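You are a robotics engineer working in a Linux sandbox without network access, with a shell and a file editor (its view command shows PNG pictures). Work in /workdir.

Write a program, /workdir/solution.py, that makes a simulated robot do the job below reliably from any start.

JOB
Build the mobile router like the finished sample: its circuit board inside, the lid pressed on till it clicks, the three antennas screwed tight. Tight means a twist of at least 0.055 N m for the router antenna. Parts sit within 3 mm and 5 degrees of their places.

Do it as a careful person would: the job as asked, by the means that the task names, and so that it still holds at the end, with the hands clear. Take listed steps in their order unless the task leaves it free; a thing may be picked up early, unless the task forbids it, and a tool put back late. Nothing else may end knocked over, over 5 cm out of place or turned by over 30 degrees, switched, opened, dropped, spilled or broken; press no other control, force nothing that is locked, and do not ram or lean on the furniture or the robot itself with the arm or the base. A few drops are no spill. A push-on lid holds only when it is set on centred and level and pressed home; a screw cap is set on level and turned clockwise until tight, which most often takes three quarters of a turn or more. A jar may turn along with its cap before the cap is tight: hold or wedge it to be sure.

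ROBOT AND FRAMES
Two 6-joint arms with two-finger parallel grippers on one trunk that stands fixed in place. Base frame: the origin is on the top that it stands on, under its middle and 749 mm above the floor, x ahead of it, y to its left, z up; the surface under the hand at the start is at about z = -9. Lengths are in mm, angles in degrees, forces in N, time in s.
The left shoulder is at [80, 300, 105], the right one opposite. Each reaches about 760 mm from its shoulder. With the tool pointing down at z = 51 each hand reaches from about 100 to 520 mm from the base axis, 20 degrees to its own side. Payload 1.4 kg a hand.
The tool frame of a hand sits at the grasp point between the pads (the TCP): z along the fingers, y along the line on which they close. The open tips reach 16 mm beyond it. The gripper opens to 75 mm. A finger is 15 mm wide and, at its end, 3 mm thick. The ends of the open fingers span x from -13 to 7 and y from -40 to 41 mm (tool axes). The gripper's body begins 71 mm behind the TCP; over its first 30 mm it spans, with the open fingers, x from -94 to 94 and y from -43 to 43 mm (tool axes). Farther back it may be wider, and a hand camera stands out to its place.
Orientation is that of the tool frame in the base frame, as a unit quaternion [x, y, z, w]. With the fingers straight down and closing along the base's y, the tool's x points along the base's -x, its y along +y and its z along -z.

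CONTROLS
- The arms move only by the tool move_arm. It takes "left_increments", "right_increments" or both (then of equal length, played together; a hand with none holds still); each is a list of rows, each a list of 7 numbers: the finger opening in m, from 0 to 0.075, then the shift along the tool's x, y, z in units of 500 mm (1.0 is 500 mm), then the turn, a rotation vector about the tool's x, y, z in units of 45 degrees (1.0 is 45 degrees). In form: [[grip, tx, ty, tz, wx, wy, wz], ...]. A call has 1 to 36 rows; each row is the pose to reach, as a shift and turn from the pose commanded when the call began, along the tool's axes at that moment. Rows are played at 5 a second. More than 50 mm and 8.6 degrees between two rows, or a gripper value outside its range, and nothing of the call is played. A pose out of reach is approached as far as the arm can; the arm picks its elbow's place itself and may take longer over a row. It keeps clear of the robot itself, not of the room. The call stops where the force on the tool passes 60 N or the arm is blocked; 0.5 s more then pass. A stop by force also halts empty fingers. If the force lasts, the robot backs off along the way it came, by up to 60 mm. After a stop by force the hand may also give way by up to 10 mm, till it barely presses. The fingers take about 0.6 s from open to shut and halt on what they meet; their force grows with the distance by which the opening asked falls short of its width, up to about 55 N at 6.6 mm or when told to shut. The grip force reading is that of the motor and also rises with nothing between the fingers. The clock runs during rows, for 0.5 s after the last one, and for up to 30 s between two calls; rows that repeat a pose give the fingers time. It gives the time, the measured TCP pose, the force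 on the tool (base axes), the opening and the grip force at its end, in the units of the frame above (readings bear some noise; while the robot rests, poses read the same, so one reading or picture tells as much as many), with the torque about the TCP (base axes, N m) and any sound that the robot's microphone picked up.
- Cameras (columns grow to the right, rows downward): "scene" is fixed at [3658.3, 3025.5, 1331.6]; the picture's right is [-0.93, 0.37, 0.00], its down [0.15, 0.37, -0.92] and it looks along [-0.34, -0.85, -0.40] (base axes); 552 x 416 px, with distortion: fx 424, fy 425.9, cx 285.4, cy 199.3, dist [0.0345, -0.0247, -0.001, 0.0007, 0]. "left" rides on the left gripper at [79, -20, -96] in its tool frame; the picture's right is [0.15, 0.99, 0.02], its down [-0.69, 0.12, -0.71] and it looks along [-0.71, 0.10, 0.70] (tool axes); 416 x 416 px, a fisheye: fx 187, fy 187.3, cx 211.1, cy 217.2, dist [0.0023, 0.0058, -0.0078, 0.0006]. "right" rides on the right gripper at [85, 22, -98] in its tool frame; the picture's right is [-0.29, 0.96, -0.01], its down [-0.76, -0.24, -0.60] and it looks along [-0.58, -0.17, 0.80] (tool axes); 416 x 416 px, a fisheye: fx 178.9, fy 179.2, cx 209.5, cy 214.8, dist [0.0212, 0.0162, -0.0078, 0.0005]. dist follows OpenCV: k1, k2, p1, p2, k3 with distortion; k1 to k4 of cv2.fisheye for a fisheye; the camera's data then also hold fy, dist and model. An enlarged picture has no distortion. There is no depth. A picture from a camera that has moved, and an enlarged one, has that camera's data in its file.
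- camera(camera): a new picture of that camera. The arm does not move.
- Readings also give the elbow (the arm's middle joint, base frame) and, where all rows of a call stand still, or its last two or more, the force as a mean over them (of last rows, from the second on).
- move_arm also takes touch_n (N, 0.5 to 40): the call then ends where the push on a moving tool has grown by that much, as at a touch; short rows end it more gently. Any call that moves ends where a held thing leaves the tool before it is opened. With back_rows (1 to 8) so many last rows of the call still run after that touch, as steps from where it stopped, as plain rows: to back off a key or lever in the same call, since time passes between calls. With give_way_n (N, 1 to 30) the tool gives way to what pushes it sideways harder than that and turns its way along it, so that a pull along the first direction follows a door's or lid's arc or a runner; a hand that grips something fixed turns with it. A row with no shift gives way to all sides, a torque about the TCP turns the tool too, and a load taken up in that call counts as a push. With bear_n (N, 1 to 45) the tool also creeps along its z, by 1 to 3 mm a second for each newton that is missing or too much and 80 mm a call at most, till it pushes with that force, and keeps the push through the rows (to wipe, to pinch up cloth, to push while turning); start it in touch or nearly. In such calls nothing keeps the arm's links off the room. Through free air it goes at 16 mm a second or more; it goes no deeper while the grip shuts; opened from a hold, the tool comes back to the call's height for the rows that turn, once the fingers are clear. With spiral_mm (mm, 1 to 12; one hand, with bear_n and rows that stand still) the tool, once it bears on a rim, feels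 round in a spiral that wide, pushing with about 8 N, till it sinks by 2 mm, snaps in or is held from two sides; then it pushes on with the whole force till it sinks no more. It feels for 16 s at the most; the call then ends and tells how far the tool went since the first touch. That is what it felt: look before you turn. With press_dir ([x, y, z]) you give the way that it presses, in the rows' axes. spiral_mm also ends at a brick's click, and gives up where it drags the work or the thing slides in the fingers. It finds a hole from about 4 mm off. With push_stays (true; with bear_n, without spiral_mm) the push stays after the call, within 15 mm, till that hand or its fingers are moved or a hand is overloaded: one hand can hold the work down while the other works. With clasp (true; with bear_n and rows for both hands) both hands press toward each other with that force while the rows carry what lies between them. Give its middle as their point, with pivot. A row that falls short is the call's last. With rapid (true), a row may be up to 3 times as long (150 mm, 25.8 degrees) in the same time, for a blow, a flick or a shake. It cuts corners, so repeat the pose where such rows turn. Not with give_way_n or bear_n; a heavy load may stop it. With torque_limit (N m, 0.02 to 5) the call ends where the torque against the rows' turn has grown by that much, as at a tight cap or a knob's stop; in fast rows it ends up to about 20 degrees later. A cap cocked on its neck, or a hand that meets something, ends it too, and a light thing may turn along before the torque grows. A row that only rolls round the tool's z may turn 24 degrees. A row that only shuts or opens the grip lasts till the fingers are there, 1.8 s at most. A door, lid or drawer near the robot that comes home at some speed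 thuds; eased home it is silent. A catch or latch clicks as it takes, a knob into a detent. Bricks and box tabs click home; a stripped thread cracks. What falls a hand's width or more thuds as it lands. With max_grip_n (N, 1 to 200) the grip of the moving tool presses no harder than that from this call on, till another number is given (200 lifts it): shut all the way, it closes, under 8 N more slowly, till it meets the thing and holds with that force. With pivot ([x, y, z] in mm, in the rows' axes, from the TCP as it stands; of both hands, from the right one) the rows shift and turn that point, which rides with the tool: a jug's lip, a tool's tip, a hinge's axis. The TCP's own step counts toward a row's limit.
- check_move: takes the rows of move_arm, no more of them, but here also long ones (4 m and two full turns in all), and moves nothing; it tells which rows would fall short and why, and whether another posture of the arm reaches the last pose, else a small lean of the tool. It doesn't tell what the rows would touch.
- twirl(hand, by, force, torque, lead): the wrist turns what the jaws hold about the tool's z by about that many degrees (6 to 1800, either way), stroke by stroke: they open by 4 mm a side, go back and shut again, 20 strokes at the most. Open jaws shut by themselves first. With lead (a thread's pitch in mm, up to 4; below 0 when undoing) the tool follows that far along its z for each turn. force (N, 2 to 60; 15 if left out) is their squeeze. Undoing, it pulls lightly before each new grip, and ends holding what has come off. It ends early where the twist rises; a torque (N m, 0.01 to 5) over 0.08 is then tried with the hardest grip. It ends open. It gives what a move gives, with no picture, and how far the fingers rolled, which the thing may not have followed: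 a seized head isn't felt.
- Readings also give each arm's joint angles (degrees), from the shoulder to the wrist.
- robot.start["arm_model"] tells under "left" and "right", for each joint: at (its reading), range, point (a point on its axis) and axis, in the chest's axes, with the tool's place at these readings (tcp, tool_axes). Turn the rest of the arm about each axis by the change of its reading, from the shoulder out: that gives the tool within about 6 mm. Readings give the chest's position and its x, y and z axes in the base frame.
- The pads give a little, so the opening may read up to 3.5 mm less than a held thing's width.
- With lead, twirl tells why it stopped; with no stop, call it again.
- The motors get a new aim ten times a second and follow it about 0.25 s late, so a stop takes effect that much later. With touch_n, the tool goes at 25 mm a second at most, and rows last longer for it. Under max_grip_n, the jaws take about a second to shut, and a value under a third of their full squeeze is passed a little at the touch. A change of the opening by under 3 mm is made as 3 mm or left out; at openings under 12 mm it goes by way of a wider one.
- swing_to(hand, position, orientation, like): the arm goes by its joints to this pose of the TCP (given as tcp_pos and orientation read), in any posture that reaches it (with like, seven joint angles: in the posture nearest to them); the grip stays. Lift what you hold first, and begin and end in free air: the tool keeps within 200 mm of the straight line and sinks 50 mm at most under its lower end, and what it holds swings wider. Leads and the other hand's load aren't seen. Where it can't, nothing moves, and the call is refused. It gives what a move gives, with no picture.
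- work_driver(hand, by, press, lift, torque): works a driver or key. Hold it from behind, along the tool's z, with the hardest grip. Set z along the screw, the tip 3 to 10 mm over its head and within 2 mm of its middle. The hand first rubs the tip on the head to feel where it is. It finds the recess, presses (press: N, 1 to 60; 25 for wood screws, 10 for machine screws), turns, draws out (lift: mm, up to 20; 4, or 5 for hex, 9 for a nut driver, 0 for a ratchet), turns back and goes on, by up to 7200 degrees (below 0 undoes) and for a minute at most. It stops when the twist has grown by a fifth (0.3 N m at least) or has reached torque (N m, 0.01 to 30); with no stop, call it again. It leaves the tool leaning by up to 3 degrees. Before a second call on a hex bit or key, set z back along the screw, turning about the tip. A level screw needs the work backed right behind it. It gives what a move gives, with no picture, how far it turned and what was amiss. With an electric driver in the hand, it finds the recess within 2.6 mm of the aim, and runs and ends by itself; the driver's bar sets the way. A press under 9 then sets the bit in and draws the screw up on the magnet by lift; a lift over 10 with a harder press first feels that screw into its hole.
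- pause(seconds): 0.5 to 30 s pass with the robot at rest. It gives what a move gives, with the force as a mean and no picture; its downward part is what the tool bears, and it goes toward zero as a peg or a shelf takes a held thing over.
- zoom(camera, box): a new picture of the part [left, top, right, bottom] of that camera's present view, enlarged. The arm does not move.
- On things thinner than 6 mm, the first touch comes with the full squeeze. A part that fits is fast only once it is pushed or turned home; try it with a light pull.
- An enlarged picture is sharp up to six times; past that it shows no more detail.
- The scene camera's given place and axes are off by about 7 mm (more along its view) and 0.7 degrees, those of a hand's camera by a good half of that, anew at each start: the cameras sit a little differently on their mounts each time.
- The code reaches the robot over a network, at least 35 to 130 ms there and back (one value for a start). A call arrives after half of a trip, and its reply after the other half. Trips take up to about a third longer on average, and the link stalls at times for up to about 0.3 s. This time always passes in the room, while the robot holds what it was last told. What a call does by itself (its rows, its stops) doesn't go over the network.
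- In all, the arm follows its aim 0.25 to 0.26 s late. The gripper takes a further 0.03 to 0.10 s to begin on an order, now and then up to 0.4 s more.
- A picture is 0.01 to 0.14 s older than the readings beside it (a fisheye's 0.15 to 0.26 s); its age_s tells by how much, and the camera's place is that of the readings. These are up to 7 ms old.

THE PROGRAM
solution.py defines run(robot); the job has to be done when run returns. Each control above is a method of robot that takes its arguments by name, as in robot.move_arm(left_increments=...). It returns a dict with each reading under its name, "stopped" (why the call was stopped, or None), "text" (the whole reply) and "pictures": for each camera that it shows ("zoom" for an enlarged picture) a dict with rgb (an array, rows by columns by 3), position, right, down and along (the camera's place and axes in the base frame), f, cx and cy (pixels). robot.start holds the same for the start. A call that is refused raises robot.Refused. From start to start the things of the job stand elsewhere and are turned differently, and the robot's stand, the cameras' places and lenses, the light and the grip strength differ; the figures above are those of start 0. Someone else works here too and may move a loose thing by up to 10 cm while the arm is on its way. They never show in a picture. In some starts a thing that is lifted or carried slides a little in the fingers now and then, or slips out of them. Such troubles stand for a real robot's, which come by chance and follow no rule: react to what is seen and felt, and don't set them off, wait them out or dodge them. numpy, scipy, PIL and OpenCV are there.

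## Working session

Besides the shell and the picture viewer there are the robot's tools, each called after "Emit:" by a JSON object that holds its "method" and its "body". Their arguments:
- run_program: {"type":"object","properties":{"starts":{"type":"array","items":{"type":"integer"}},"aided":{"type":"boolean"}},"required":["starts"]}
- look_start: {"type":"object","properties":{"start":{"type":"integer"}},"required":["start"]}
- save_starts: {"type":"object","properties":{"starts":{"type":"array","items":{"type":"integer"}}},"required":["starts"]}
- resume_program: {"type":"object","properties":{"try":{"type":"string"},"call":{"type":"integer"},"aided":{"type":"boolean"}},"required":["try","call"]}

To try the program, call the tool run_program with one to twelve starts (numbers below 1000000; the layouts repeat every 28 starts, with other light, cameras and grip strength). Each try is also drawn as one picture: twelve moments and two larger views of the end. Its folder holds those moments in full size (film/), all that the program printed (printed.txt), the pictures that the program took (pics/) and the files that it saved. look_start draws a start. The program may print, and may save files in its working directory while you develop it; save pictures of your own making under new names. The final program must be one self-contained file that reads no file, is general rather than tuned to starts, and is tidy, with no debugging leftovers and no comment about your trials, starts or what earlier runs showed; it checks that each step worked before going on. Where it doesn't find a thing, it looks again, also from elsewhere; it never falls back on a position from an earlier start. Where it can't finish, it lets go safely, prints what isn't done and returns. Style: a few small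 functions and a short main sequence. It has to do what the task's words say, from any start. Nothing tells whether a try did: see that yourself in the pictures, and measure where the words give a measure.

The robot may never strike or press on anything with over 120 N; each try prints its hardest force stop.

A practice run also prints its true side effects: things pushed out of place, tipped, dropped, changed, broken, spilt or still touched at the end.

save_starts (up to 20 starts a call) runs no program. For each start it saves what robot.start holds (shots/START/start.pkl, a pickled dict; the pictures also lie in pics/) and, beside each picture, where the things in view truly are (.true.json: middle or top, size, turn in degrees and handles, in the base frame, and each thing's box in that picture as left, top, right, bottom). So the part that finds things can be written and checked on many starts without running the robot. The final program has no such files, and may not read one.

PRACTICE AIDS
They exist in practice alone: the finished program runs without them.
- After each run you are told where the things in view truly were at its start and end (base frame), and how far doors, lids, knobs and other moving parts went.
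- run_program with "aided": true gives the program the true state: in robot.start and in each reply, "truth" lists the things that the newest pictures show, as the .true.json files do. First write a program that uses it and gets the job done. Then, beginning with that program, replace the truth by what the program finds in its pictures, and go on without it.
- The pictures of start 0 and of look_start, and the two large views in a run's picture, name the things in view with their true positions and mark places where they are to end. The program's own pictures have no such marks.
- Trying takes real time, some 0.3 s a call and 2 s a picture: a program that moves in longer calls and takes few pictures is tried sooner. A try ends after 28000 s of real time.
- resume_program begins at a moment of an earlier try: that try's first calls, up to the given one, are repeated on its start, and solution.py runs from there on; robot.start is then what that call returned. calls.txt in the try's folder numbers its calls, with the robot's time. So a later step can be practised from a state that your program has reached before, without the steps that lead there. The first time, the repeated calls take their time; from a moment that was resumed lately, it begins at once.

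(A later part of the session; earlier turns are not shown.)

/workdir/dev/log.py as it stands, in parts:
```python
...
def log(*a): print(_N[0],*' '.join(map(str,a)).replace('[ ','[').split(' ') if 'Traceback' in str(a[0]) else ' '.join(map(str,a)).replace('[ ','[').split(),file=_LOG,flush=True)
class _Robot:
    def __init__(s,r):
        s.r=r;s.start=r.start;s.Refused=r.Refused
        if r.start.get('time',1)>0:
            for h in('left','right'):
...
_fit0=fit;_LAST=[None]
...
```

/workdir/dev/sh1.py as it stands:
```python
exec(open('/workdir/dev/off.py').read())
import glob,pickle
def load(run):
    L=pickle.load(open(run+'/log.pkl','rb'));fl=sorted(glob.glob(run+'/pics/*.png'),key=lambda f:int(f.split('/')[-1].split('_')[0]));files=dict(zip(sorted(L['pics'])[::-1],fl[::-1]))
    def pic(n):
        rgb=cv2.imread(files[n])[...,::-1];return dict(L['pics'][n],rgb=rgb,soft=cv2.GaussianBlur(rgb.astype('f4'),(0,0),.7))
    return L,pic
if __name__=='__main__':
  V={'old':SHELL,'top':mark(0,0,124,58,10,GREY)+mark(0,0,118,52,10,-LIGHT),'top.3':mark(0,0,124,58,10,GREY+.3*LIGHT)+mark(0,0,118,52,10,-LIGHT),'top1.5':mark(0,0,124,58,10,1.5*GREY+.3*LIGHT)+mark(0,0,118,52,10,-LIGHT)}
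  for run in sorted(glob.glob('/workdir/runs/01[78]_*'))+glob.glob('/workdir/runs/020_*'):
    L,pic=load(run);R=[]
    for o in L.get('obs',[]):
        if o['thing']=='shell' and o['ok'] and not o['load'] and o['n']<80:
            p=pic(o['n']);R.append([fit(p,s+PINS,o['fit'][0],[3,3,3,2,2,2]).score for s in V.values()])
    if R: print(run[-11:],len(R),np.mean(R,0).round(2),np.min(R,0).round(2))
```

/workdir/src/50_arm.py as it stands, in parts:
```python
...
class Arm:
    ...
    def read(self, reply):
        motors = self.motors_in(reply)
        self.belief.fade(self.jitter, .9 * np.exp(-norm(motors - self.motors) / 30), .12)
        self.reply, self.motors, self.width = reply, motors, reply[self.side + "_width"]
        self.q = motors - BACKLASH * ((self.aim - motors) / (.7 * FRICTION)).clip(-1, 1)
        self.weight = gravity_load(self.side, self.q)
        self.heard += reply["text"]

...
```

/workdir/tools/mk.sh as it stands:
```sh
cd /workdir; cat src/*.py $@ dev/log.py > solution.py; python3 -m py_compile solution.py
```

```bash
cd /workdir && cat src/90_job.py src/92_antennas.py src/95_main.py; cat dev/chaos.py dev/e35.py dev/log.py
```

```text
# ---------------------------------------------------------------- putting parts onto the studs

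def over(arm, tool, point, height):
    """The pose, so high above this one, from which a dip of the shoulder brings a point of the tool home."""
    out = (tool @ point)[:3, 3] - SHOULDER[arm.side]
    return shift(*unit(out[:2]) * height * -out[2] / (norm(out[:2]) - 20), height) @ tool


def vantage(bench, arm, tool):
    """A pose beside this one from which the camera sees the router past the load."""
    hulls, blockers, router = obstacles(bench), joined(bench.hand(arm)).hulls, bench.router

    def worth(aside):
        camera = aside @ tool @ arm.eye() @ bench.belief.sized()
        share = Outline(arm.lens, router.shape, inv(camera) @ router.place(), blockers).share
        return min(share, .85) - norm(aside[:3, 3]) / 500 + min(0, ease(arm, aside @ tool, 0, arm.width, hulls) - .3)
    asides = [shift(*turn("z", angle)[:2, 0] * far) for angle in range(0, 360, 30) for far in (30, 55, 80)]
    clear = clearance(bench, arm)
    return max([pose()] + [aside for aside in asides if clear(arm.joints_for(aside @ tool)) > 6], key=worth) @ tool


def lower_onto_studs(bench, arm, spot, seat, mouth):
    """Threads the load onto the studs, at a spot on the router and down to the height of its seat.

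    The mouth is the point of the part that the middle stud, or the only one, enters.
    """
    router, entry = bench.router, STUD_TOP - mouth[2]

    def tool_at(height):
        return rigid(router.place() @ spot @ shift(z=height)) @ inv(arm.hold)

    def above(height):
        return ((arm.tool() - tool_at(height)) @ arm.hold @ shift(*mouth))[2, 3]

    def watch():
        return arm.load is bench.lid or bench.look(arm, router)

    def slide_down(point):
        for _ in range(4):
            arm.glide(tool_at(seat - 2), .15)
            bench.belief.loosen(router.state, 2)
            if above(seat) < 4.5:
                return True
            arm.glide(tool_at(entry - 5), .2)
            measure_hold(bench, arm)
            align(arm, lambda: tool_at(entry - 5), point, .6, watch)
        return False
    visit(bench, arm, vantage(bench, arm, tool_at(STUD_TOP + 22)))
    play = 1.3 if arm.load is bench.antenna else 2.3
    for aside in [(0, 0)] * 2 + [turn("z", angle)[:2, 0] * play for angle in (0, 180, 60, 240, 120, 300)]:
        check_hold(bench, arm)
        arm.glide(vantage(bench, arm, tool_at(STUD_TOP + 12)))
        see(bench, arm, router)
        arm.glide(tool_at(STUD_TOP + 10))
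        check_hold(bench, arm)
        point = arm.hold @ shift(*mouth)
        align(arm, lambda: tool_at(STUD_TOP + 10), point, 2.5, watch)
        arm.glide(over(arm, tool_at(entry), point, 4.5), .2)
        align(arm, lambda: over(arm, tool_at(entry) @ shift(*aside), point, 3.5), point, .5, watch)
        arm.dip(above(entry - 4.5), 4)
        bench.belief.loosen(router.state, 2)
        measure_hold(bench, arm)
        if above(entry) < -3.3 and slide_down(point):
            return
        arm.glide(tool_at(STUD_TOP + 12), .3)
    raise Trouble(f"the {arm.load.name} does not go onto the studs")


def lies_on_router(bench, arm, part):
    home = bench.router.place() @ shift(z=part.seat)
    place, score = bench.measure(arm, part.shape, home, (6, 6, 3, 3, 3, 3), part)
    off = twist(inv(home) @ place)
    return score > .55 and abs(off[2]) < 4.5 and norm(off[3:]) < 6


def put_on(bench, part, grip, mouth):
    """Picks a part up and lays it on the router, which is first brought within reach."""
    router = bench.router

    def planner():
        plans, hulls = pick_plans(bench, part, grip), obstacles(bench, router, part)
        plans = [plan._replace(ease=plan.ease / plans[0].ease) for plan in plans]
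        return lambda place: carry_plan(plans, place @ shift(z=part.seat), 45, grip.opening, hulls)
    plan_for = planner()
    bring_router(bench, lambda place: plan_for(place).ease)
    plan = planner()(router.place())
    if plan.ease < 0:
        raise Trouble(f"no hand can bring the {part.name} to the shell")
    pick(bench, plan, part, grip)
    lower_onto_studs(bench, plan.arm, pose(), part.seat, mouth)
    let_go(plan.arm, grip.opening, 50)
    if not lies_on_router(bench, plan.arm, part):
        raise Trouble(f"the {part.name} does not lie in its place")
    bench.things.remove(part)


# ---------------------------------------------------------------- the board and the lid

def insert_board(bench):
    if bench.board in bench.things:
        put_on(bench, bench.board, BOARD_GRIP, (0, 14, 0))
    bench.router.shape += Shape(hulls=BOARD.moved(shift(z=BOARD_SEAT)).hulls)


def lay_lid_on(bench):
    for arm in bench.arms:
        arm.heard = ""
    if bench.lid in bench.things:
        put_on(bench, bench.lid, LID_GRIP, (0, 14, 14.2))
    bench.router.shape, bench.router.face = PINS + LID.moved(shift(z=LID_SEAT)), (124, 58, 26, LIGHT)


def press_lid(bench):
    """Presses on the lid's middle with shut fingers, harder and harder until it is heard to click."""
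    router = bench.router
    for _, arm, grasp in pick_plans(bench, router, PRESS):
        if arm.admits(arm.tool_at(arm.bearing(arm.joints_for(tool_for(router.place(), grasp)), 55))):
            break

    def goal(height):
        return shift(z=height) @ tool_for(router.place(), grasp)
    arm.grip = 0
    visit(bench, arm, goal(30))
    arm.glide(goal(7))
    align(arm, lambda: goal(7), TIPS, 2, lambda: see(bench, arm, router))
    arm.glide(goal(0), .2)
    touching = arm.q
    for newtons in range(12, 80, 4):
        if bench.clicked() or arm.reply[arm.side + "_force"][2] > 52:
            break
        arm.ramp(arm.bearing(touching, newtons), 2)
    arm.ramp(touching, 5)
    arm.glide(goal(40))
    bench.belief.loosen(router.state, 2)
    if not bench.clicked():
        raise Trouble("the lid has not clicked")


# ---------------------------------------------------------------- the antennas

TIGHT = .055  # N m


def twirl_grasp(stud, angle):
    return shift(*stud, ANTENNA_SEAT + 61) @ turn("z", angle) @ DOWN


def longest_stroke(arm, place, stud):
    """The longest clockwise run of angles at which an arm can hold the antenna on a stud."""
    tools = [tool_for(place, twirl_grasp(stud, angle)) for angle in range(0, -360, -5)]
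    reached = "".join("+" if arm.slack(tool) > 3 else " " for tool in tools) * 2
    stretch = max(reached.split(" "), key=len)
    return -5 * (reached.index(stretch) + np.arange(len(stretch)))


def screw_ease(arm, place, studs, hulls, rolls=range(-88, 89, 44)):
    """How well a hand can work over all these studs at each of these rolls."""
    outward = heading(place[:3, 3] - SHOULDER[arm.side]) - heading(place[:, 0])
    return [min(ease(arm, tool_for(place, twirl_grasp(stud, outward + roll)), 12, 30, hulls) for stud in studs) for roll in rolls]


def pull_plans(bench):
    """The best way to draw each antenna out of the holder, by the nearer hand if it can; the easiest first."""
    holder, best = bench.holder, []
    nearer = min(bench.arms, key=lambda arm: norm(holder.place()[:3, 3] - SHOULDER[arm.side]))
    for socket in bench.sockets:
        grip = ANTENNA_GRIP._replace(grasps=grasps_at([(*socket, SOCKET_SEAT + 56)], range(0, 360, 30)))
        plans = pick_plans(bench, holder, grip, HOLDER + antennas(set(bench.sockets) - {socket}, SOCKET_SEAT))
        best.append((max(plans, key=lambda plan: plan.ease * (3 if plan.arm is nearer else 1)), socket))
    return sorted(best, key=lambda option: -option[0].ease)


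def make_room_to_screw(bench):
    """Brings the router to where the antennas can be set on it, and a hand has its whole roll over every stud."""
    hulls, bringers = obstacles(bench, bench.router), {plan.arm for plan, _ in pull_plans(bench)}

    def suits(place):
        eases = {arm: screw_ease(arm, place, STUDS[::2], hulls) for arm in bringers}
        return min(room(bench.router, place, hulls) / 40, max(map(min, eases.values())), *map(max, eases.values()))
    bring_router(bench, suits)


def pull_antenna(bench):
    """Draws the antenna that is easiest to get at out of the holder."""
    holder = bench.holder
    (_, arm, grasp), socket = pull_plans(bench)[0]
    take(bench, arm, holder, grasp, ANTENNA_GRIP)
    bench.sockets.remove(socket)
    holder.shape = HOLDER + antennas(bench.sockets, SOCKET_SEAT)
    arm.load, arm.hold = bench.antenna, rigid(inv(arm.tool()) @ holder.place() @ shift(*socket, SOCKET_SEAT))
    arm.glide(shift(z=32) @ arm.tool(), .2)
    bench.belief.loosen(holder.state, 2)


def pick_up_stray(bench):
    plan = pick_plans(bench, bench.stray, STRAY_GRIP)[0]
    pick(bench, plan, bench.stray, STRAY_GRIP)
    bench.things.remove(bench.stray)
    plan.arm.load, plan.arm.hold = bench.antenna, rigid(plan.arm.hold @ bench.belief.sized() @ LYING)


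def set_antenna(bench):
    """Stands the next antenna on the next stud."""
    router = bench.router
    if bench.stray in bench.things:
        pick_up_stray(bench)
    elif not bench.carrier(bench.antenna):
        pull_antenna(bench)
    arm, hulls = bench.carrier(bench.antenna), obstacles(bench)
    free = [stud for stud in STUDS if stud not in bench.studs]
    stud = min(free, key=lambda stud: norm(apply(router.place(), (*stud, 0)) - SHOULDER[arm.side]))

    def worth(spot):
        tool = rigid(router.place() @ spot @ shift(z=ANTENNA_SEAT)) @ inv(arm.hold)
        return ease(arm, tool, 30, ANTENNA_GRIP.opening, hulls) - abs(arm.joints_for(tool)[5]) / 1000
    spot = max((flat(*stud, 0, angle) for angle in range(0, 360, 15)), key=worth)
    lower_onto_studs(bench, arm, spot, ANTENNA_SEAT + 2.5, (0, 0, 0))
    bench.studs.append(stud)
    router.shape += antennas([stud], ANTENNA_SEAT)
    let_go(arm, ANTENNA_GRIP.opening, 36)


def stroke(bench, arm, stud, angles):
    """Turns the gripped antenna through these angles, or until it is tight; gives how far it went.

    The hand bears down meanwhile, so that the router stays put up to well over the twist that is asked.
    """
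    place = bench.router.place()
    offset = shift(*(inv(tool_for(place, twirl_grasp(stud, angles[0]))) @ arm.tool())[:3, 3] * [1, 0, 1])
    angle, newtons, twists = angles[0], 16, [0, 1.5 * TIGHT]
    while angle - 12 >= angles[-1] and min(twists[-2:]) < 2 * TIGHT:
        steps = np.linspace(angle, angle - 4, 2) if twists[-1] > TIGHT else np.linspace(angle, angle - 14, 4)
        twists.append(arm.wind([tool_for(place, twirl_grasp(stud, step)) @ offset for step in steps], newtons))
        angle, newtons = steps[-1], min(newtons + 5, 16 if twists[-1] > 2 * TIGHT else 21) if twists[-1] > TIGHT else 11
    return angles[0] - angle


def follow_router(bench, arm, stud):
    """Finds the router again after a stroke, which may have turned it about the stud."""
    before = bench.router.place()
    for angle in (0, -15, -30):
        bench.router.assume(before @ shift(*stud) @ turn("z", angle) @ inv(shift(*stud)), 4)
        if bench.look(arm, bench.router):
            return
    bench.router.assume(before, 4)
    see(bench, arm, bench.router)


def tighten(bench):
    """Screws the newest antenna down, stroke by stroke, until a fresh grip finds it tight from the outset."""
    router, stud = bench.router, bench.studs[-1]
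    arm = max(bench.arms, key=lambda arm: min(screw_ease(arm, router.place(), [stud], obstacles(bench, router))))
    angles = longest_stroke(arm, router.place(), stud)
    if len(angles) < 10:
        raise Trouble("no hand can turn the antenna where it stands")
    take(bench, arm, router, twirl_grasp(stud, angles[0]), SCREW_GRIP)
    for _ in range(450 // len(angles)):
        before, turned = router.place(), stroke(bench, arm, stud, angles)
        arm.relax()
        arm.set_grip(SCREW_GRIP.opening)
        follow_router(bench, arm, stud)
        if turned < 25:
            arm.glide(shift(z=40) @ arm.tool())
            return
        way_back = [tool_for(before, twirl_grasp(stud, angle)) for angle in angles[int(turned / 5) - 1:0:-1]]
        angles = longest_stroke(arm, router.place(), stud)
        grasp = twirl_grasp(stud, angles[0])
        arm.follow([arm.joints_for(tool) for tool in (*way_back, tool_for(router.place(), grasp))])
        align(arm, lambda: tool_for(router.place(), grasp), TIPS, 1.5, lambda: see(bench, arm, router))
        close_on(bench, arm, SCREW_GRIP)
    raise Trouble("the antenna turns without getting tight")


# ---------------------------------------------------------------- when a step goes wrong

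def put_aside(bench, arm):
    """Sets the load down at the nearest free place."""
    thing, hulls = arm.load, obstacles(bench)
    thing.assume(arm.tool() @ arm.hold, 3)
    places = (place for place in free_places(bench, thing) if ease(arm, rigid(place) @ inv(arm.hold), 30, 75, hulls) > .5)
    set_down(bench, arm, next(places, thing.place()))


def hover(bench, point):
    """Brings the nearer empty hand to where it looks down on a point."""
    arm = min(bench.arms, key=lambda arm: (bool(arm.load), norm(point - SHOULDER[arm.side])))
    hulls, arm.grip = obstacles(bench), 75
    tools = [flat(*point[:2], z, yaw) @ DOWN @ shift(x=-30) for z in (110, 140, 170) for yaw in range(0, 360, 30)]
    tools = [arm.tool_at(arm.within_limits(arm.joints_for(tool))) for tool in tools]
    visit(bench, arm, max(tools, key=lambda tool: min(20, *gaps(arm, arm.joints_for(tool), 75, hulls))
                          - abs(arm.joints_for(tool)[5]) / 50))
    return arm


def stands_at(bench, thing, place):
    """Whether an antenna stands at this place on a thing."""
    arm = hover(bench, apply(thing.place(), place))
    see(bench, arm, thing)
    return bench.measure(arm, ANTENNA, thing.place() @ shift(*place), (1, 1, 1, 1, 1, 0), bench.antenna)[1] > .45


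def trace_antenna(bench):
    """Finds out where an antenna has got to: back into the holder, onto a stud or onto the table."""
    for thing, places, taken, seat in ((bench.holder, SOCKETS, bench.sockets, SOCKET_SEAT),
                                       (bench.router, STUDS, bench.studs, ANTENNA_SEAT)):
        for place in places:
            if place not in taken and stands_at(bench, thing, (*place, seat)):
                taken.append(place)
                thing.shape += antennas([place], seat)
                return
    bench.stray.assume(bench.holder.place(), 50)
    bench.things.append(bench.stray)
    find_all(bench)


def recover(bench):
    """Gets the hands clear, finds what has moved or fallen, and puts down what is better gripped anew."""
    for arm in bench.arms:
        if arm.load in bench.things and all(thing.found or thing is arm.load for thing in bench.things):
            arm.regain()
            put_aside(bench, arm)
        if not arm.load:
            arm.set_grip(min(75, arm.width + 16 * (arm.grip == 0)))
        arm.follow([arm.raised(arm.q, height) for height in range(20, 181, 20)])
        arm.regain()
        bench.scan(arm)
    find_all(bench)
    for arm in bench.arms:
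        if arm.load in bench.things:
            put_aside(bench, arm)
    for thing, grip in ((bench.lid, LID_GRIP), (bench.board, BOARD_GRIP), (bench.router, SHELL_GRIP)):
        if thing.askew:
            pick(bench, pick_plans(bench, thing, grip)[0], thing, grip)
            put_aside(bench, bench.carrier(thing))
    if len(bench.sockets + bench.studs) < 3 and not bench.carrier(bench.antenna) and bench.stray not in bench.things:
        trace_antenna(bench)


def attempt(robot, bench, step):
    """Does a step, recovering and trying again if need be; tells whether it worked."""
    for count in range(8):
        try:
            if count:
                recover(bench)
            step(bench)
            return True
        except (Trouble, robot.Refused) as problem:
            print(f"{step.__name__}: {problem}")
    return False


def withdraw(robot, bench):
    for arm in bench.arms:
        try:
            if arm.load:
                put_aside(bench, arm)
            let_go(arm, min(75, arm.width + 16), 10)
            park(bench, arm)
        except (Trouble, robot.Refused) as problem:
            print(f"withdraw: {problem}")


# ---------------------------------------------------------------- the job

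def run(robot):
    bench = Bench(robot)
    steps = [survey, insert_board, lay_lid_on, press_lid, make_room_to_screw] + [set_antenna, tighten] * 3
    while steps and attempt(robot, bench, steps[0]):
        steps.pop(0)
    withdraw(robot, bench)
    print("Not done: " + ", ".join(step.__name__ for step in steps) if steps else "The router is built.")

_cplay=Arm.play;_DROP={};_crun=run
def _chaos(s,aims,**k):
    name=s.load and s.load.name
    if name in _DROP and not k:
        _DROP[name]-=1
        if _DROP[name]<0:
            del _DROP[name];_cplay(s,aims[:1+int(len(aims)*_RNG.uniform(.2,.95))]);log('TROUBLE chaos drop',name,(s.tool()@s.hold)[:3,3].round());s.load=None
            s.set_grip(min(75,s.width+10));s.set_grip(0,30);s.aim=s.motors
            raise Trouble('dropped '+name)
    return _cplay(s,aims,**k)
Arm.play=_chaos
def run(robot):
    global _RNG
    _RNG=np.random.default_rng(int(abs(np.array(robot.start['pictures']['left']['position'])).sum()*1000)+CHAOS_SEED)
    for name,(p,n) in CHAOS.items():
        if _RNG.random()<p: _DROP[name]=_RNG.choice(n)
    _crun(robot)
CHAOS=dict(antenna=(1,[0,1,1,1,1,3,5]));CHAOS_SEED=0


# ---- development logging
import pickle,time as _time
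np.set_printoptions(linewidth=200,suppress=True,precision=2)
_LOG=open('log.txt','w');_FITS=[];_N=[0];_PICS={};_TRUTH={};_OBS=[];_MOV=[];_ST=[]
_play0=Arm.play
def _play(s,aims,**k):
    q,a=s.q.copy(),s.aim.copy();r=_play0(s,aims,**k);_MOV.append(dict(n=_N[0],side=s.side,q0=q,a0=a,aims=np.array(aims),q=s.q.copy()));return r
Arm.play=_play
def log(*a): print(_N[0],*' '.join(map(str,a)).replace('[ ','[').split(' ') if 'Traceback' in str(a[0]) else ' '.join(map(str,a)).replace('[ ','[').split(),file=_LOG,flush=True)
class _Robot:
    def __init__(s,r):
        s.r=r;s.start=r.start;s.Refused=r.Refused
        if r.start.get('time',1)>0:
            for h in('left','right'):
                t=s.pause(seconds=.5);t=s.swing_to(hand=h,position=t[h+'_tcp_pos'],orientation=t[h+'_orientation'])
            s.start=dict(s.pause(seconds=.5),pictures={h:s.camera(camera=h)['pictures'][h] for h in('left','right')})
    def __getattr__(s,k):
        def f(**a):
            _N[0]+=1;r=getattr(s.r,k)(**a)
            for p in r.get('pictures',{}).values(): p['n']=_N[0];_PICS[_N[0]]=p
            if r.get('truth'):
                for t in r['truth']: _TRUTH[t['name']]=[u for u in r['truth'] if u['name']==t['name']]
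            x=[l for l in r['text'].split('\n') if l and not l.startswith(('left_','right_','chest','time','head pan','left joints','right joints'))]
            if x and k not in('zoom','camera','check_move'): log(k,r.get('time'),x)
            return r
        return f
_fit0=fit;_LAST=[None]
def fit(picture,shape,at,doubt,blockers=(),*a,**k):
    r=_fit0(picture,shape,at,doubt,blockers,*a,**k);_LAST[0]=r
    if picture.get('model')!='fisheye':
        o=Outline(picture,shape,r.pose,blockers)
        if len(o.edges)>1:
            d,w=o.offsets(2);_FITS.append((picture['n'],o.pixels.astype('f4'),(abs(d)<1.2)&(w>.3),r.score,r.pose,at))
    return r
_look0=Bench.look
def _look(s,arm,thing,*a,**k):
    before=s.belief.x[thing.state].copy();ok=_look0(s,arm,thing,*a,**k);r=_LAST[0];x=s.belief.x
    _OBS.append(dict(n=_N[0],side=arm.side,q=arm.q.copy(),motors=arm.motors.copy(),aim=arm.aim.copy(),thing=thing.name,fit=tuple(r),ok=ok,mount=arm.mount,bracket=x[arm.bracket].copy(),load=bool(arm.load)))
    log('look',arm.side[0],thing.name,ok,f'{r.score:.2f}/{r.points:.0f}',x[thing.state].round().astype(int),'d',(x[thing.state]-before).round(1));return ok
Bench.look=_look
_up0=Belief.update
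def _up(s,predict,found,*a,**k):
    e=twist(inv(found.pose)@predict(s.x));ok=_up0(s,predict,found,*a,**k)
    if not ok: log('  surprise',e)
    return ok
Belief.update=_up
_me0=Bench.measure
def _me(s,arm,shape,place,*a,**k):
    r=_me0(s,arm,shape,place,*a,**k);log(f'measure {r[1]:.2f}',twist(inv(place)@r[0]).round(1));return r
Bench.measure=_me
def _wrap(name,info=lambda *a,**k:''):
    f=globals()[name]
    @functools.wraps(f)
    def g(*a,**k):
        log('>>',name,info(*a,**k))
        b=next((x for x in a if isinstance(x,Bench)),None)
        if b: _ST.append((name,_N[0],b.belief.x.copy(),b.belief.covariance.copy()))
        if name in('insert_board','tighten'): log(*[f'{t.name} {b.belief.x[t.state].round().astype(int)}' for t in b.things],'scale',b.belief.x[:2])
        try: return f(*a,**k)
        except Trouble as e:
            if not hasattr(e,'told'): log('TROUBLE',e);e.told=1
            raise
    globals()[name]=g
_names=lambda *a,**k:[getattr(x,'name',getattr(x,'side',None)) for x in a if isinstance(x,(Thing,Arm))]
for _n in ('insert_board','lay_lid_on','pick','set_down','lower_onto_studs','press_lid','make_room_to_screw','pull_antenna','set_antenna','tighten','recover','trace_antenna','put_aside','withdraw','lies_on_router','stands_at','pick_up_stray'):
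    if _n in globals(): _wrap(_n,_names)
_al0=align
def align(arm,goal,point,tol,*a):
    n=_N[0];_al0(arm,goal,point,tol,*a);log('aligned',tol,'calls',_N[0]-n,twist(inv(goal()@point)@arm.tool()@point).round(1))
_dip0=Arm.dip
def _dip(s,d,n):
    T=s.tool();_dip0(s,d,n);log(f'dip {d:.1f}',((s.tool()-T)@s.hold)[:3,3].round(1),s.reply[s.side+'_force'])
Arm.dip=_dip
_wind0=Arm.wind;_TW=[]
def _wind(s,t,n):
    r=_wind0(s,t,n);_TW.append(round(r*100));return r
Arm.wind=_wind
_stroke0=stroke
def stroke(*a):
    _TW.clear();r=_stroke0(*a);log('stroke',a[1].side[0],r,*_TW);return r
_ramp0=Arm.ramp
def _ramp(s,aim,rows):
    _ramp0(s,aim,rows)
    if rows==2: log('press',s.reply[s.side+'_force'],s.tool()[:3,3].round(1))
Arm.ramp=_ramp
def truth(name):
    for t in _TRUTH.get(name,[]): log('  TRUTH',name,t['centre'],t['yaw'],t['tilt'],t['foot_top_z'])
_run0=run
def run(robot):
    t=_time.process_time()
    try: _run0(_Robot(robot))
    except Exception as e:
        import traceback;log(traceback.format_exc());print('CRASH',repr(e)[:200])
    finally:
        log('cpu',_time.process_time()-t);pickle.dump(dict(st=_ST,obs=_OBS,mov=_MOV,truth=_TRUTH,fits=_FITS,pics={n:{k:v for k,v in p.items() if k!='rgb'} for n,p in _PICS.items()}),open('log.pkl','wb'))
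```

```bash
cd /workdir && python3 - <<'E'
s=open('dev/log.py').read()
s=s.replace("r=_fit0(picture,shape,at,doubt,blockers,*a,**k);_LAST[0]=r","r=_fit0(picture,shape,at,doubt,blockers,*a,**k);_LAST[0]=r if _LAST[0] is None or r.score>_LAST[0].score else _LAST[0]")
s=s.replace("before=s.belief.x[thing.state].copy();ok=","_LAST[0]=None;before=s.belief.x[thing.state].copy();ok=")
open('dev/log.py','w').write(s)
E
sh tools/mk.sh; cat tools/sum.py
```

```text
import sys,glob,re,numpy as np
# sum.py RUN : one block per start with what is unusual
for d in sorted(glob.glob(f'/workdir/runs/{sys.argv[1]}_start*'),key=lambda d:int(d.split('start')[-1])):
    L=[l.rstrip() for l in open(d+'/log.txt')];out=[];tw=[];tot=0;free=[];sc={};ms=[];dips=0;al=0
    for l in L:
        w=l.split()
        if len(w)<2: continue
        if w[1]=='stroke':
            t=list(map(int,w[4:]));tot+=float(w[3])
            if float(w[3])<25: tw.append(f'{w[2]}{tot:.0f}:{last[-2:]}{t}'.replace(' ',''));tot=0
            elif min(t[-2:])<11: free+=t[:-3]
            last=t
        elif w[1]=='look':
            m=re.search(r'(\w+) (True|False) ([\d.]+)/(\d+)',l)
            if m[2]=='True' and int(m[4])>60: sc.setdefault(m[1],[]).append(float(m[3]))
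        elif w[1]=='measure':
            ms.append(float(w[2]));v=np.array(l.split('[')[1].rstrip(' ]').split(),float)
            if abs(v[:3]).max()>3 or abs(v[3:5]).max()>3: out.append(f'{w[0]} slid {w[2]} {v[:5].round().astype(int)}')
        elif w[1]=='dip': dips+=1
        elif w[1]=='aligned': al+=int(w[4])>=32
        elif 'TROUBLE' in l or 'Error' in l or ('heard' in l and 'snap' not in l) : out.append(l[:110])
    print(d.split('start')[-1],f'calls {L[-1].split()[0]} dips {dips} unaligned {al} moves {sum("set_down" in l for l in L)} free {max(free+[0])} low',*[f'{k[0]}{min(v):.2f}' for k,v in sc.items()],f'm{min(ms+[1]):.2f}',*tw)
    for o in out[:int(sys.argv[2]) if len(sys.argv)>2 else 8]: print('    ',o)
```

Emit:
{"method": "run_program", "body": {"starts": [28,29,30,31,32,33,34,35,36,37,38,39]}}

```text
start 28: the program ran to its end; ended at 240 s after 255 calls; force stops 0; side effects: none; picture: runs/036_start28/film.png
truly, at the start (base frame, mm): router bottom shell middle [111.0, -151.0, 11.0], turned 12.0 degrees; router circuit board middle [277.0, -19.0, 0.0], turned 51.0 degrees; router lid middle [420.0, -294.0, 1.0], turned -87.0 degrees; antenna holder middle [207.0, 168.0, 4.0], turned -123.0 degrees
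truly, at the end (base frame, mm): router bottom shell middle [173.0, -123.0, 11.0], turned 72.0 degrees; router circuit board middle [174.0, -123.0, 6.0], turned 72.0 degrees; router lid middle [420.0, -294.0, 1.0], turned -87.0 degrees; router antenna middle [232.0, 206.0, 37.0], turned 3.0 degrees; router antenna middle [207.0, 168.0, 37.0], turned 66.0 degrees; router antenna middle [183.0, 130.0, 37.0], turned -19.0 degrees; antenna holder middle [207.0, 168.0, 4.0], turned -123.0 degrees
lay_lid_on: no hand can get at the lid
lay_lid_on: no hand can get at the lid
lay_lid_on: no hand can get at the lid
lay_lid_on: no hand can get at the lid
lay_lid_on: no hand can get at the lid
lay_lid_on: no hand can get at the lid
lay_lid_on: no hand can get at the lid
lay_lid_on: no hand can get at the lid
Not done: lay_lid_on, press_lid, make_room_to_screw, set_antenna, tighten, set_antenna, tighten, set_antenna, tighten

start 29: the program ran to its end; ended at 1200 s after 1066 calls; force stops 0; side effects: none; picture: runs/036_start29/film.png
truly, at the start (base frame, mm): router bottom shell middle [348.0, 45.0, 20.0], turned 139.0 degrees; router circuit board middle [213.0, -168.0, 9.0], turned -164.0 degrees; router lid middle [408.0, -130.0, 9.0], turned -40.0 degrees; antenna holder middle [86.0, 83.0, 12.0], turned -80.0 degrees
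truly, at the end (base frame, mm): router bottom shell middle [283.0, 50.0, 20.0], turned 1.0 degrees; router circuit board middle [283.0, 50.0, 15.0], turned 2.0 degrees; router lid middle [283.0, 50.0, 22.0], turned 1.0 degrees; router antenna middle [282.0, 64.0, 74.0], turned 7.0 degrees; router antenna middle [326.0, 65.0, 74.0], turned 93.0 degrees; router antenna middle [239.0, 64.0, 74.0], turned -90.0 degrees; antenna holder middle [86.0, 80.0, 12.0], turned -80.0 degrees
insert_board: the board sits askew in the fingers
The router is built.

start 30: the program ran to its end; ended at 1131 s after 869 calls; force stops 0; side effects: none; picture: runs/036_start30/film.png
truly, at the start (base frame, mm): router bottom shell middle [200.0, -226.0, 19.0], turned 110.0 degrees; router circuit board middle [333.0, -19.0, 8.0], turned 96.0 degrees; router lid middle [384.0, -216.0, 8.0], turned -159.0 degrees
truly, at the end (base frame, mm): router bottom shell middle [127.0, 19.0, 19.0], turned 43.0 degrees; router lid middle [127.0, 19.0, 21.0], turned 43.0 degrees; router antenna middle [85.0, -1.0, 77.0], turned 128.0 degrees; router antenna middle [117.0, 30.0, 74.0], turned 0.0 degrees; router antenna middle [149.0, 60.0, 74.0], turned -80.0 degrees; antenna holder middle [235.0, 98.0, 11.0], turned -82.0 degrees
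insert_board: the board is not where it was
tighten: the right arm stopped: out of reach
tighten: the right arm stopped: out of reach
tighten: the right arm stopped: out of reach
tighten: the right arm stopped: out of reach
tighten: the right arm stopped: out of reach
tighten: the right arm stopped: out of reach
tighten: the right arm stopped: out of reach
tighten: the right arm stopped: out of reach
Not done: tighten

start 31: the program ran to its end; ended at 876 s after 708 calls; force stops 0; side effects: none; picture: runs/036_start31/film.png
truly, at the start (base frame, mm): router circuit board middle [269.0, 58.0, 6.0], turned 50.0 degrees; router lid middle [335.0, -229.0, 6.0], turned 140.0 degrees; router antenna middle [303.0, 312.0, 43.0], turned 30.0 degrees; router antenna middle [318.0, 269.0, 43.0], turned 162.0 degrees; router antenna middle [334.0, 226.0, 43.0], turned 159.0 degrees; antenna holder middle [318.0, 269.0, 9.0], turned -70.0 degrees
truly, at the end (base frame, mm): router bottom shell middle [180.0, 124.0, 17.0], turned -44.0 degrees; router circuit board middle [180.0, 125.0, 12.0], turned -45.0 degrees; router lid middle [180.0, 124.0, 19.0], turned -44.0 degrees; router antenna middle [159.0, 165.0, 70.0], turned 63.0 degrees; router antenna middle [221.0, 105.0, 70.0], turned -90.0 degrees; router antenna middle [190.0, 135.0, 70.0], turned -51.0 degrees; antenna holder middle [319.0, 269.0, 9.0], turned -70.0 degrees
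The router is built.

start 32: the program ran to its end; ended at 1115 s after 932 calls; force stops 0; side effects: none; picture: runs/036_start32/film.png
truly, at the start (base frame, mm): router bottom shell middle [215.0, -62.0, 11.0], turned -148.0 degrees; router circuit board middle [419.0, 71.0, 0.0], turned -16.0 degrees; router lid middle [392.0, -306.0, 1.0], turned -129.0 degrees; router antenna middle [146.0, 102.0, 37.0], turned -98.0 degrees; router antenna middle [175.0, 68.0, 37.0], turned -176.0 degrees; antenna holder middle [146.0, 102.0, 4.0], turned -49.0 degrees
truly, at the end (base frame, mm): router bottom shell middle [178.0, -52.0, 11.0], turned 10.0 degrees; router circuit board middle [178.0, -51.0, 6.0], turned 10.0 degrees; router lid middle [178.0, -52.0, 13.0], turned 10.0 degrees; router antenna middle [134.0, -45.0, 63.0], turned -122.0 degrees; router antenna middle [175.0, -38.0, 63.0], turned -162.0 degrees; router antenna middle [217.0, -31.0, 63.0], turned 166.0 degrees; antenna holder middle [148.0, 100.0, 4.0], turned -49.0 degrees
insert_board: the left arm stopped: the board slipped out
The router is built.

start 33: the program ran to its end; ended at 1101 s after 1048 calls; force stops 0; side effects: none; picture: runs/036_start33/film.png
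truly, at the start (base frame, mm): router bottom shell middle [269.0, 72.0, 16.0], turned -166.0 degrees; router lid middle [303.0, -87.0, 6.0], turned 105.0 degrees
truly, at the end (base frame, mm): router bottom shell middle [268.0, 85.0, 16.0], turned -175.0 degrees; router circuit board middle [267.0, 84.0, 11.0], turned -175.0 degrees; router lid middle [268.0, 85.0, 17.0], turned -174.0 degrees; router antenna middle [269.0, 71.0, 65.0], turned -75.0 degrees; router antenna middle [229.0, 67.0, 65.0], turned 66.0 degrees; router antenna middle [309.0, 75.0, 65.0], turned 131.0 degrees; antenna holder middle [79.0, 102.0, 8.0], turned -102.0 degrees
The router is built.

start 34: the program ran to its end; ended at 1200 s after 848 calls; force stops 0; side effects: none; picture: runs/036_start34/film.png
truly, at the start (base frame, mm): router bottom shell middle [322.0, -76.0, 11.0], turned -55.0 degrees; router circuit board middle [204.0, -193.0, 0.0], turned 175.0 degrees; router lid middle [168.0, -54.0, 1.0], turned -67.0 degrees; router antenna middle [268.0, 125.0, 36.0], turned -126.0 degrees; router antenna middle [298.0, 92.0, 36.0], turned -177.0 degrees; router antenna middle [328.0, 60.0, 36.0], turned -14.0 degrees; antenna holder middle [298.0, 92.0, 4.0], turned -47.0 degrees
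truly, at the end (base frame, mm): router bottom shell middle [216.0, 25.0, 11.0], turned 125.0 degrees; router circuit board middle [216.0, 26.0, 6.0], turned 126.0 degrees; router lid middle [216.0, 25.0, 13.0], turned 126.0 degrees; router antenna middle [204.0, 17.0, 62.0], turned 3.0 degrees; router antenna middle [181.0, 51.0, 62.0], turned -108.0 degrees; router antenna middle [228.0, -16.0, 62.0], turned -34.0 degrees; antenna holder middle [298.0, 93.0, 4.0], turned -47.0 degrees
The router is built.

start 35: the program ran to its end; ended at 1061 s after 995 calls; force stops 0; side effects: none; picture: runs/036_start35/film.png
truly, at the start (base frame, mm): router bottom shell middle [323.0, -31.0, 16.0], turned -179.0 degrees; router circuit board middle [359.0, -259.0, 5.0], turned -39.0 degrees; router antenna middle [225.0, 133.0, 41.0], turned -27.0 degrees; router antenna middle [256.0, 101.0, 41.0], turned 100.0 degrees; router antenna middle [288.0, 69.0, 41.0], turned -148.0 degrees; antenna holder middle [256.0, 101.0, 8.0], turned -46.0 degrees
truly, at the end (base frame, mm): router bottom shell middle [197.0, 1.0, 16.0], turned 171.0 degrees; router circuit board middle [197.0, 1.0, 11.0], turned 171.0 degrees; router lid middle [197.0, 1.0, 17.0], turned 171.0 degrees; router antenna middle [194.0, -12.0, 68.0], turned 16.0 degrees; router antenna middle [153.0, -6.0, 68.0], turned 140.0 degrees; router antenna middle [236.0, -19.0, 68.0], turned -151.0 degrees; antenna holder middle [257.0, 101.0, 8.0], turned -45.0 degrees
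The router is built.

start 36: the program ran to its end; ended at 705 s after 627 calls; force stops 0; side effects: none; picture: runs/036_start36/film.png
truly, at the start (base frame, mm): router bottom shell middle [312.0, -144.0, 19.0], turned -79.0 degrees; router circuit board middle [347.0, -269.0, 8.0], turned 45.0 degrees; router antenna middle [263.0, 159.0, 45.0], turned 163.0 degrees; router antenna middle [274.0, 115.0, 45.0], turned -68.0 degrees; router antenna middle [284.0, 71.0, 45.0], turned -52.0 degrees; antenna holder middle [274.0, 115.0, 11.0], turned -77.0 degrees
truly, at the end (base frame, mm): router bottom shell middle [207.0, 338.0, 19.0], turned -5.0 degrees; router circuit board middle [207.0, 338.0, 14.0], turned -5.0 degrees; router lid middle [207.0, 338.0, 21.0], turned -5.0 degrees; router antenna middle [256.0, 168.0, 45.0], turned 172.0 degrees; router antenna middle [209.0, 352.0, 74.0], turned 0.0 degrees; router antenna middle [167.0, 356.0, 71.0], turned 141.0 degrees; antenna holder middle [272.0, 121.0, 11.0], turned -76.0 degrees
set_antenna: the shell is not where it was
set_antenna: no hand can get at the shell
set_antenna: no hand can get at the shell
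set_antenna: no hand can get at the shell
set_antenna: no hand can get at the shell
set_antenna: no hand can get at the shell
set_antenna: no hand can get at the shell
set_antenna: no hand can get at the shell
withdraw: the antenna is not where it was
Not done: set_antenna, tighten, set_antenna, tighten

start 37: the program ran to its end; ended at 194 s after 219 calls; force stops 0; side effects: none; picture: runs/036_start37/film.png
truly, at the start (base frame, mm): router bottom shell middle [299.0, -229.0, 10.0], turned 173.0 degrees; router lid middle [252.0, -50.0, 0.0], turned 86.0 degrees
truly, at the end (base frame, mm): router bottom shell middle [340.0, -151.0, 10.0], turned 83.0 degrees; router circuit board middle [79.0, -164.0, 0.0], turned -31.0 degrees; router lid middle [252.0, -50.0, 0.0], turned 86.0 degrees; router antenna middle [90.0, -43.0, 35.0], turned 46.0 degrees; antenna holder middle [91.0, 1.0, 3.0], turned -91.0 degrees
insert_board: the left arm stopped: out of reach
insert_board: no hand can get at the board
insert_board: no hand can get at the board
insert_board: no hand can get at the board
insert_board: no hand can get at the board
insert_board: no hand can get at the board
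insert_board: no hand can get at the board
insert_board: no hand can get at the board
Not done: insert_board, lay_lid_on, press_lid, make_room_to_screw, set_antenna, tighten, set_antenna, tighten, set_antenna, tighten

start 38: the program ran to its end; ended at 899 s after 703 calls; force stops 0; side effects: none; picture: runs/036_start38/film.png
truly, at the start (base frame, mm): router bottom shell middle [349.0, 9.0, 20.0], turned -124.0 degrees; router circuit board middle [319.0, -205.0, 8.0], turned -149.0 degrees; router lid middle [165.0, -97.0, 9.0], turned 142.0 degrees; antenna holder middle [230.0, 81.0, 12.0], turned -57.0 degrees
truly, at the end (base frame, mm): router bottom shell middle [272.0, 195.0, 20.0], turned -107.0 degrees; router circuit board middle [272.0, 195.0, 14.0], turned -107.0 degrees; router lid middle [272.0, 195.0, 22.0], turned -107.0 degrees; router antenna middle [273.0, 148.0, 75.0], turned -13.0 degrees; router antenna middle [286.0, 191.0, 75.0], turned -152.0 degrees; router antenna middle [299.0, 234.0, 75.0], turned -61.0 degrees; antenna holder middle [231.0, 80.0, 12.0], turned -56.0 degrees
The router is built.

start 39: the program ran to its end; ended at 1000 s after 751 calls; force stops 0; side effects: none; picture: runs/036_start39/film.png
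truly, at the start (base frame, mm): router bottom shell middle [319.0, -8.0, 18.0], turned -168.0 degrees; router circuit board middle [323.0, -164.0, 7.0], turned -100.0 degrees; router lid middle [148.0, -3.0, 8.0], turned 84.0 degrees; router antenna middle [275.0, 180.0, 43.0], turned 36.0 degrees; antenna holder middle [245.0, 147.0, 11.0], turned -133.0 degrees
truly, at the end (base frame, mm): router bottom shell middle [294.0, 59.0, 18.0], turned 166.0 degrees; router circuit board middle [294.0, 59.0, 13.0], turned 166.0 degrees; router lid middle [294.0, 59.0, 20.0], turned 165.0 degrees; router antenna middle [331.0, 36.0, 69.0], turned -149.0 degrees; router antenna middle [291.0, 46.0, 69.0], turned 75.0 degrees; router antenna middle [251.0, 56.0, 69.0], turned -107.0 degrees; antenna holder middle [247.0, 146.0, 11.0], turned -132.0 degrees
The router is built.
```

```bash
cd /workdir && python3 tools/sum.py 036 4; cat tools/lg.sh; cat dev/sim.py; cat dev/ob.py
```

```text
28 calls 255 dips 1 unaligned 0 moves 1 free 0 low b0.78 s0.87 s0.59 m0.40
     108 slid 0.64 [ 2  0 -4  0 -6]
     183 TROUBLE no hand can get at the lid
     192 TROUBLE no hand can get at the lid
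     201 TROUBLE no hand can get at the lid
29 calls 1066 dips 5 unaligned 0 moves 2 free 6 low s0.73 s0.58 l1.00 b0.78 h0.91 m0.45 l1326:[22,30][18,20] l1322:[21,33][27,30] l1316:[44,44][32,39]
     84 slid 0.59 [ 0  0 -3 -4  0]
     85 slid 0.59 [ 0  0 -3 -4  0]
     85 TROUBLE the board sits askew in the fingers
     88 slid 0.51 [ 0  0 -3 -4  0]
30 calls 869 dips 5 unaligned 0 moves 3 free 5 low b0.86 s0.80 l1.00 s0.58 h0.82 m0.52 l1336:[20,16][20,19] l1338:[24,30][25,29]
     131 TROUBLE the board is not where it was
     754 TROUBLE the right arm stopped: out of reach
     769 TROUBLE the right arm stopped: out of reach
     784 TROUBLE the right arm stopped: out of reach
31 calls 708 dips 5 unaligned 0 moves 1 free 9 low b0.81 s0.76 l0.96 h0.80 m0.45 l934:[18,18][19,17] l938:[17,21][8,12,13] l924:[7,17][14,14]
     174 slid 0.73 [ 0 -1 -4 -1 -6]
32 calls 932 dips 5 unaligned 0 moves 3 free 7 low b0.79 s0.63 s0.85 l0.99 h0.87 m0.29 l1088:[16,18][21,23] l1088:[26,27][17,22] r1096:[20,20][14,16]
     95 TROUBLE the left arm stopped: the board slipped out
     112 slid 0.72 [ 1 -2 -7 -1  2]
     119 slid 0.72 [ 3 -2 -7  5 -2]
     120 slid 0.54 [ 2 -2 -4  3 -4]
33 calls 1048 dips 5 unaligned 0 moves 0 free 8 low s0.90 b0.78 s0.82 l0.99 h0.84 m0.75 l1250:[13,22][15,18] l1252:[18,17][11,14,19] l1250:[19,22][15,20]
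34 calls 848 dips 5 unaligned 0 moves 2 free 6 low s0.74 s0.82 l0.98 b0.87 h0.89 m0.75 l1350:[16,13][6,11,10,12,12] l1328:[13,13][9,15,13] l1336:[14,15][8,15,15]
35 calls 995 dips 5 unaligned 0 moves 2 free 8 low s0.63 s0.82 b0.85 l1.00 h0.90 m0.68 l1004:[18,19][23,17] l1004:[26,22][12,15] l1002:[20,29][18,30]
     442 slid 0.96 [ 1  0 -3  0 -4]
36 calls 627 dips 4 unaligned 0 moves 3 free 7 low s0.75 s0.82 b0.91 l1.00 h0.91 m0.09 l1240:[16,20][21,21]
     504 TROUBLE the shell is not where it was
     526 slid 0.09 [ 6 -5  5  1  0]
     527 slid 0.09 [-1 -3  4  0 -3]
     530 slid 0.29 [ 0 -2  1 -6  0]
37 calls 219 dips 0 unaligned 0 moves 1 free 0 low l1.00 s0.89 s0.73 b0.78 m0.81
     98 TROUBLE the left arm stopped: out of reach
     114 TROUBLE no hand can get at the board
     130 TROUBLE no hand can get at the board
     146 TROUBLE no hand can get at the board
38 calls 703 dips 5 unaligned 0 moves 1 free 7 low l0.98 s0.70 s0.87 b0.84 h0.89 m0.66 l908:[17,13][13,21] l910:[18,24][20,25] l908:[25,20][13,16]
     164 slid 0.95 [ 1  0 -3  0 -4]
39 calls 751 dips 5 unaligned 0 moves 2 free 7 low l1.00 s0.76 s0.89 b0.82 h0.90 m0.62 l1018:[21,25][19,22] l1008:[21,18][21,19] l1016:[14,19][12,17]
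# lg.sh run from to [pattern-to-drop]
awk -v a=$2 -v b=$3 '($1>=a && $1<=b) || $1+0==0' /workdir/runs/$1/log.txt | grep -v "${4:-look.*True}" | cut -c1-170
exec(open('/workdir/dev/ob.py').read())
LAY=pickle.load(open('/workdir/dev/lay.pkl','rb'));OUT=[];B=[None]
def _follow(s,path,*a,**k): s.q=s.aim=s.motors=np.array(path[-1]);s.weight=gravity_load(s.side,s.q);s.path=path
Arm.follow=_follow;Arm.relax=lambda s:0;Arm.ramp=lambda s,*a:0;Arm.regain=lambda s:0
def _sg(s,o,f=0): s.grip=o;s.width=o or s.width
Arm.set_grip=_sg;Arm.admits=lambda s,t:gaps(s,s.joints_for(t),40,FIXTURES.hulls)[1]>-18
Arm.dip=lambda s,d,n:s.glide(shift(z=-d)@s.tool())
Bench.look=lambda *a,**k:True;Bench.measure=lambda s,arm,shape,place,*a:(place,1);Bench.clicked=lambda s:True;Bench.scan=lambda *a:0
def align(arm,goal,*a): arm.glide(goal())
def close_on(b,arm,grip): arm.width=grip.width;arm.grip=0
def stroke(b,arm,stud,angles):
    g=np.min([gaps(arm,arm.joints_for(tool_for(b.router.place(),twirl_grasp(stud,a))),28,obstacles(b,b.router)) for a in angles],0);OUT.append(f'{arm.side[0]}{len(angles)*5}'+('!%d,%d'%tuple(g) if g.min()<5 else ''));return 0
def follow_router(*a): pass
_tr=travel
def travel(b,arm,goal):
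    q=arm.q;c=clearance(b,arm);arm.width=arm.grip or arm.width;_tr(b,arm,goal);P=[q,*arm.path];g=min(c(x) for s,e in zip(P,P[1:]) for x in arm.between(s,e,.5))
    if g<min(3,c(q)): OUT.append('TRAVEL%d(goal %d)'%(g,c(goal)))
_tk=take
def take(b,arm,thing,grasp,grip):
    if grip is not SCREW_GRIP: OUT.append('%s:%s%.1f'%(thing.name[:2],arm.side[0],ease(arm,tool_for(thing.place(),grasp),15,grip.opening,obstacles(b,thing))))
    _tk(b,arm,thing,grasp,grip)
_sd=set_down
def set_down(b,arm,place): OUT.append('>(%d,%d)'%tuple(place[:2,3]));_sd(b,arm,place)
_lo=lower_onto_studs
def lower_onto_studs(b,arm,spot,seat,m):
    e=ease(arm,rigid(b.router.place()@spot@shift(z=seat))@inv(arm.hold),30,arm.width+16,obstacles(b,b.router))
    if e<.8: OUT.append('put%.1f'%e)
    _lo(b,arm,spot,seat,m)
def setup(n,seed=0):
    L=LAY[n];b=Bench(FakeRobot(survey(0)['start']));b.fixtures+=SIGN_SPACE.moved(flat(*L['sign'][:2],-4,L['sign'][2]));rng=np.random.default_rng(n+100*seed)
    for t in b.things: t.assume(flat(*L[t.name][:2],0,L[t.name][2]),1);t.found=True
    for a in b.arms: b.belief.x[a.offsets]=rng.normal(0,1.8*(seed>0),6);a.follow([mirrored(a,(-25,-25,118,84,0,0))])
    return b
if __name__=='__main__':
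  for n in eval(sys.argv[1]):
    b=setup(n,int(sys.argv[2]) if len(sys.argv)>2 else 0);OUT.clear();t=time.process_time()
    try:
        for st in [insert_board,lay_lid_on,press_lid,make_room_to_screw]+[set_antenna,tighten]*3: st(b)
    except Trouble as e: OUT.append('TROUBLE '+str(e))
    print(n,' '.join(OUT).replace('1.0',''),'%ds'%(time.process_time()-t),flush=True)
exec(open('/workdir/dev/sh1.py').read().split("if __name__")[0])
class FakeRobot:
    class Refused(Exception): pass
    def __init__(s,start): s.start=start
def bench_of(run,k=-1):
    n=int(run.split('start')[-1]);b=Bench(FakeRobot(survey(n%28)['start']));st=pickle.load(open(f'/workdir/runs/{run}/log.pkl','rb'))['st'][k]
    m=len(st[2]) if len(st[2])==len(b.belief.x) else 62;st=(0,0,st[2][:m],st[3][:m,:m]);b.belief.x[:m]=st[2];b.belief.covariance[:m,:m]=st[3];return b
def views_of(run):
    b=bench_of(run,0);out=[]
    for a in b.arms: b.belief.x[a.jitter]=0
    d=survey(int(run.split('start')[-1]))
    es=[dict(kind='view',side=a.side,q=a.q,pic=d['start']['pictures'][a.side]) for a in b.arms]
    for e in d['log']+es:
        if e['kind']=='view':
            a=b.arms[e['side']=='right'];a.q=e['q'];a.weight=gravity_load(a.side,a.q);out.append((soft(e['pic']),rigid(b.camera(a)),a.tool(),a.side,a.q))
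    return b,out
def pic_of(run,n):
    run='/workdir/runs/'+run;L=pickle.load(open(run+'/log.pkl','rb'));fl=sorted(glob.glob(run+'/pics/*.png'),key=lambda f:int(f.split('/')[-1].split('_')[0]));files=dict(zip(sorted(L['pics'])[::-1],fl[::-1]))
    rgb=cv2.imread(files[n])[...,::-1].copy();return dict(L['pics'][n],rgb=rgb,soft=cv2.GaussianBlur(rgb.astype('f4'),(0,0),.7)),[f for f in L['fits'] if f[0]==n]
def draw(p,shape,at,k=1,blockers=()):
    im=cv2.resize(p['rgb'][...,::-1],None,fx=k,fy=k,interpolation=cv2.INTER_CUBIC);o=Outline(p,shape,at,blockers);d,w=o.offsets(2)
    for q,g in zip(o.pixels,(abs(d)<1.2)&(w>.3)): cv2.circle(im,tuple(np.round(((q+.5)*k-.5)*8).astype(int)),6,(255,0,255) if g else (255,255,0),-1,cv2.LINE_AA,3)
    return im
```

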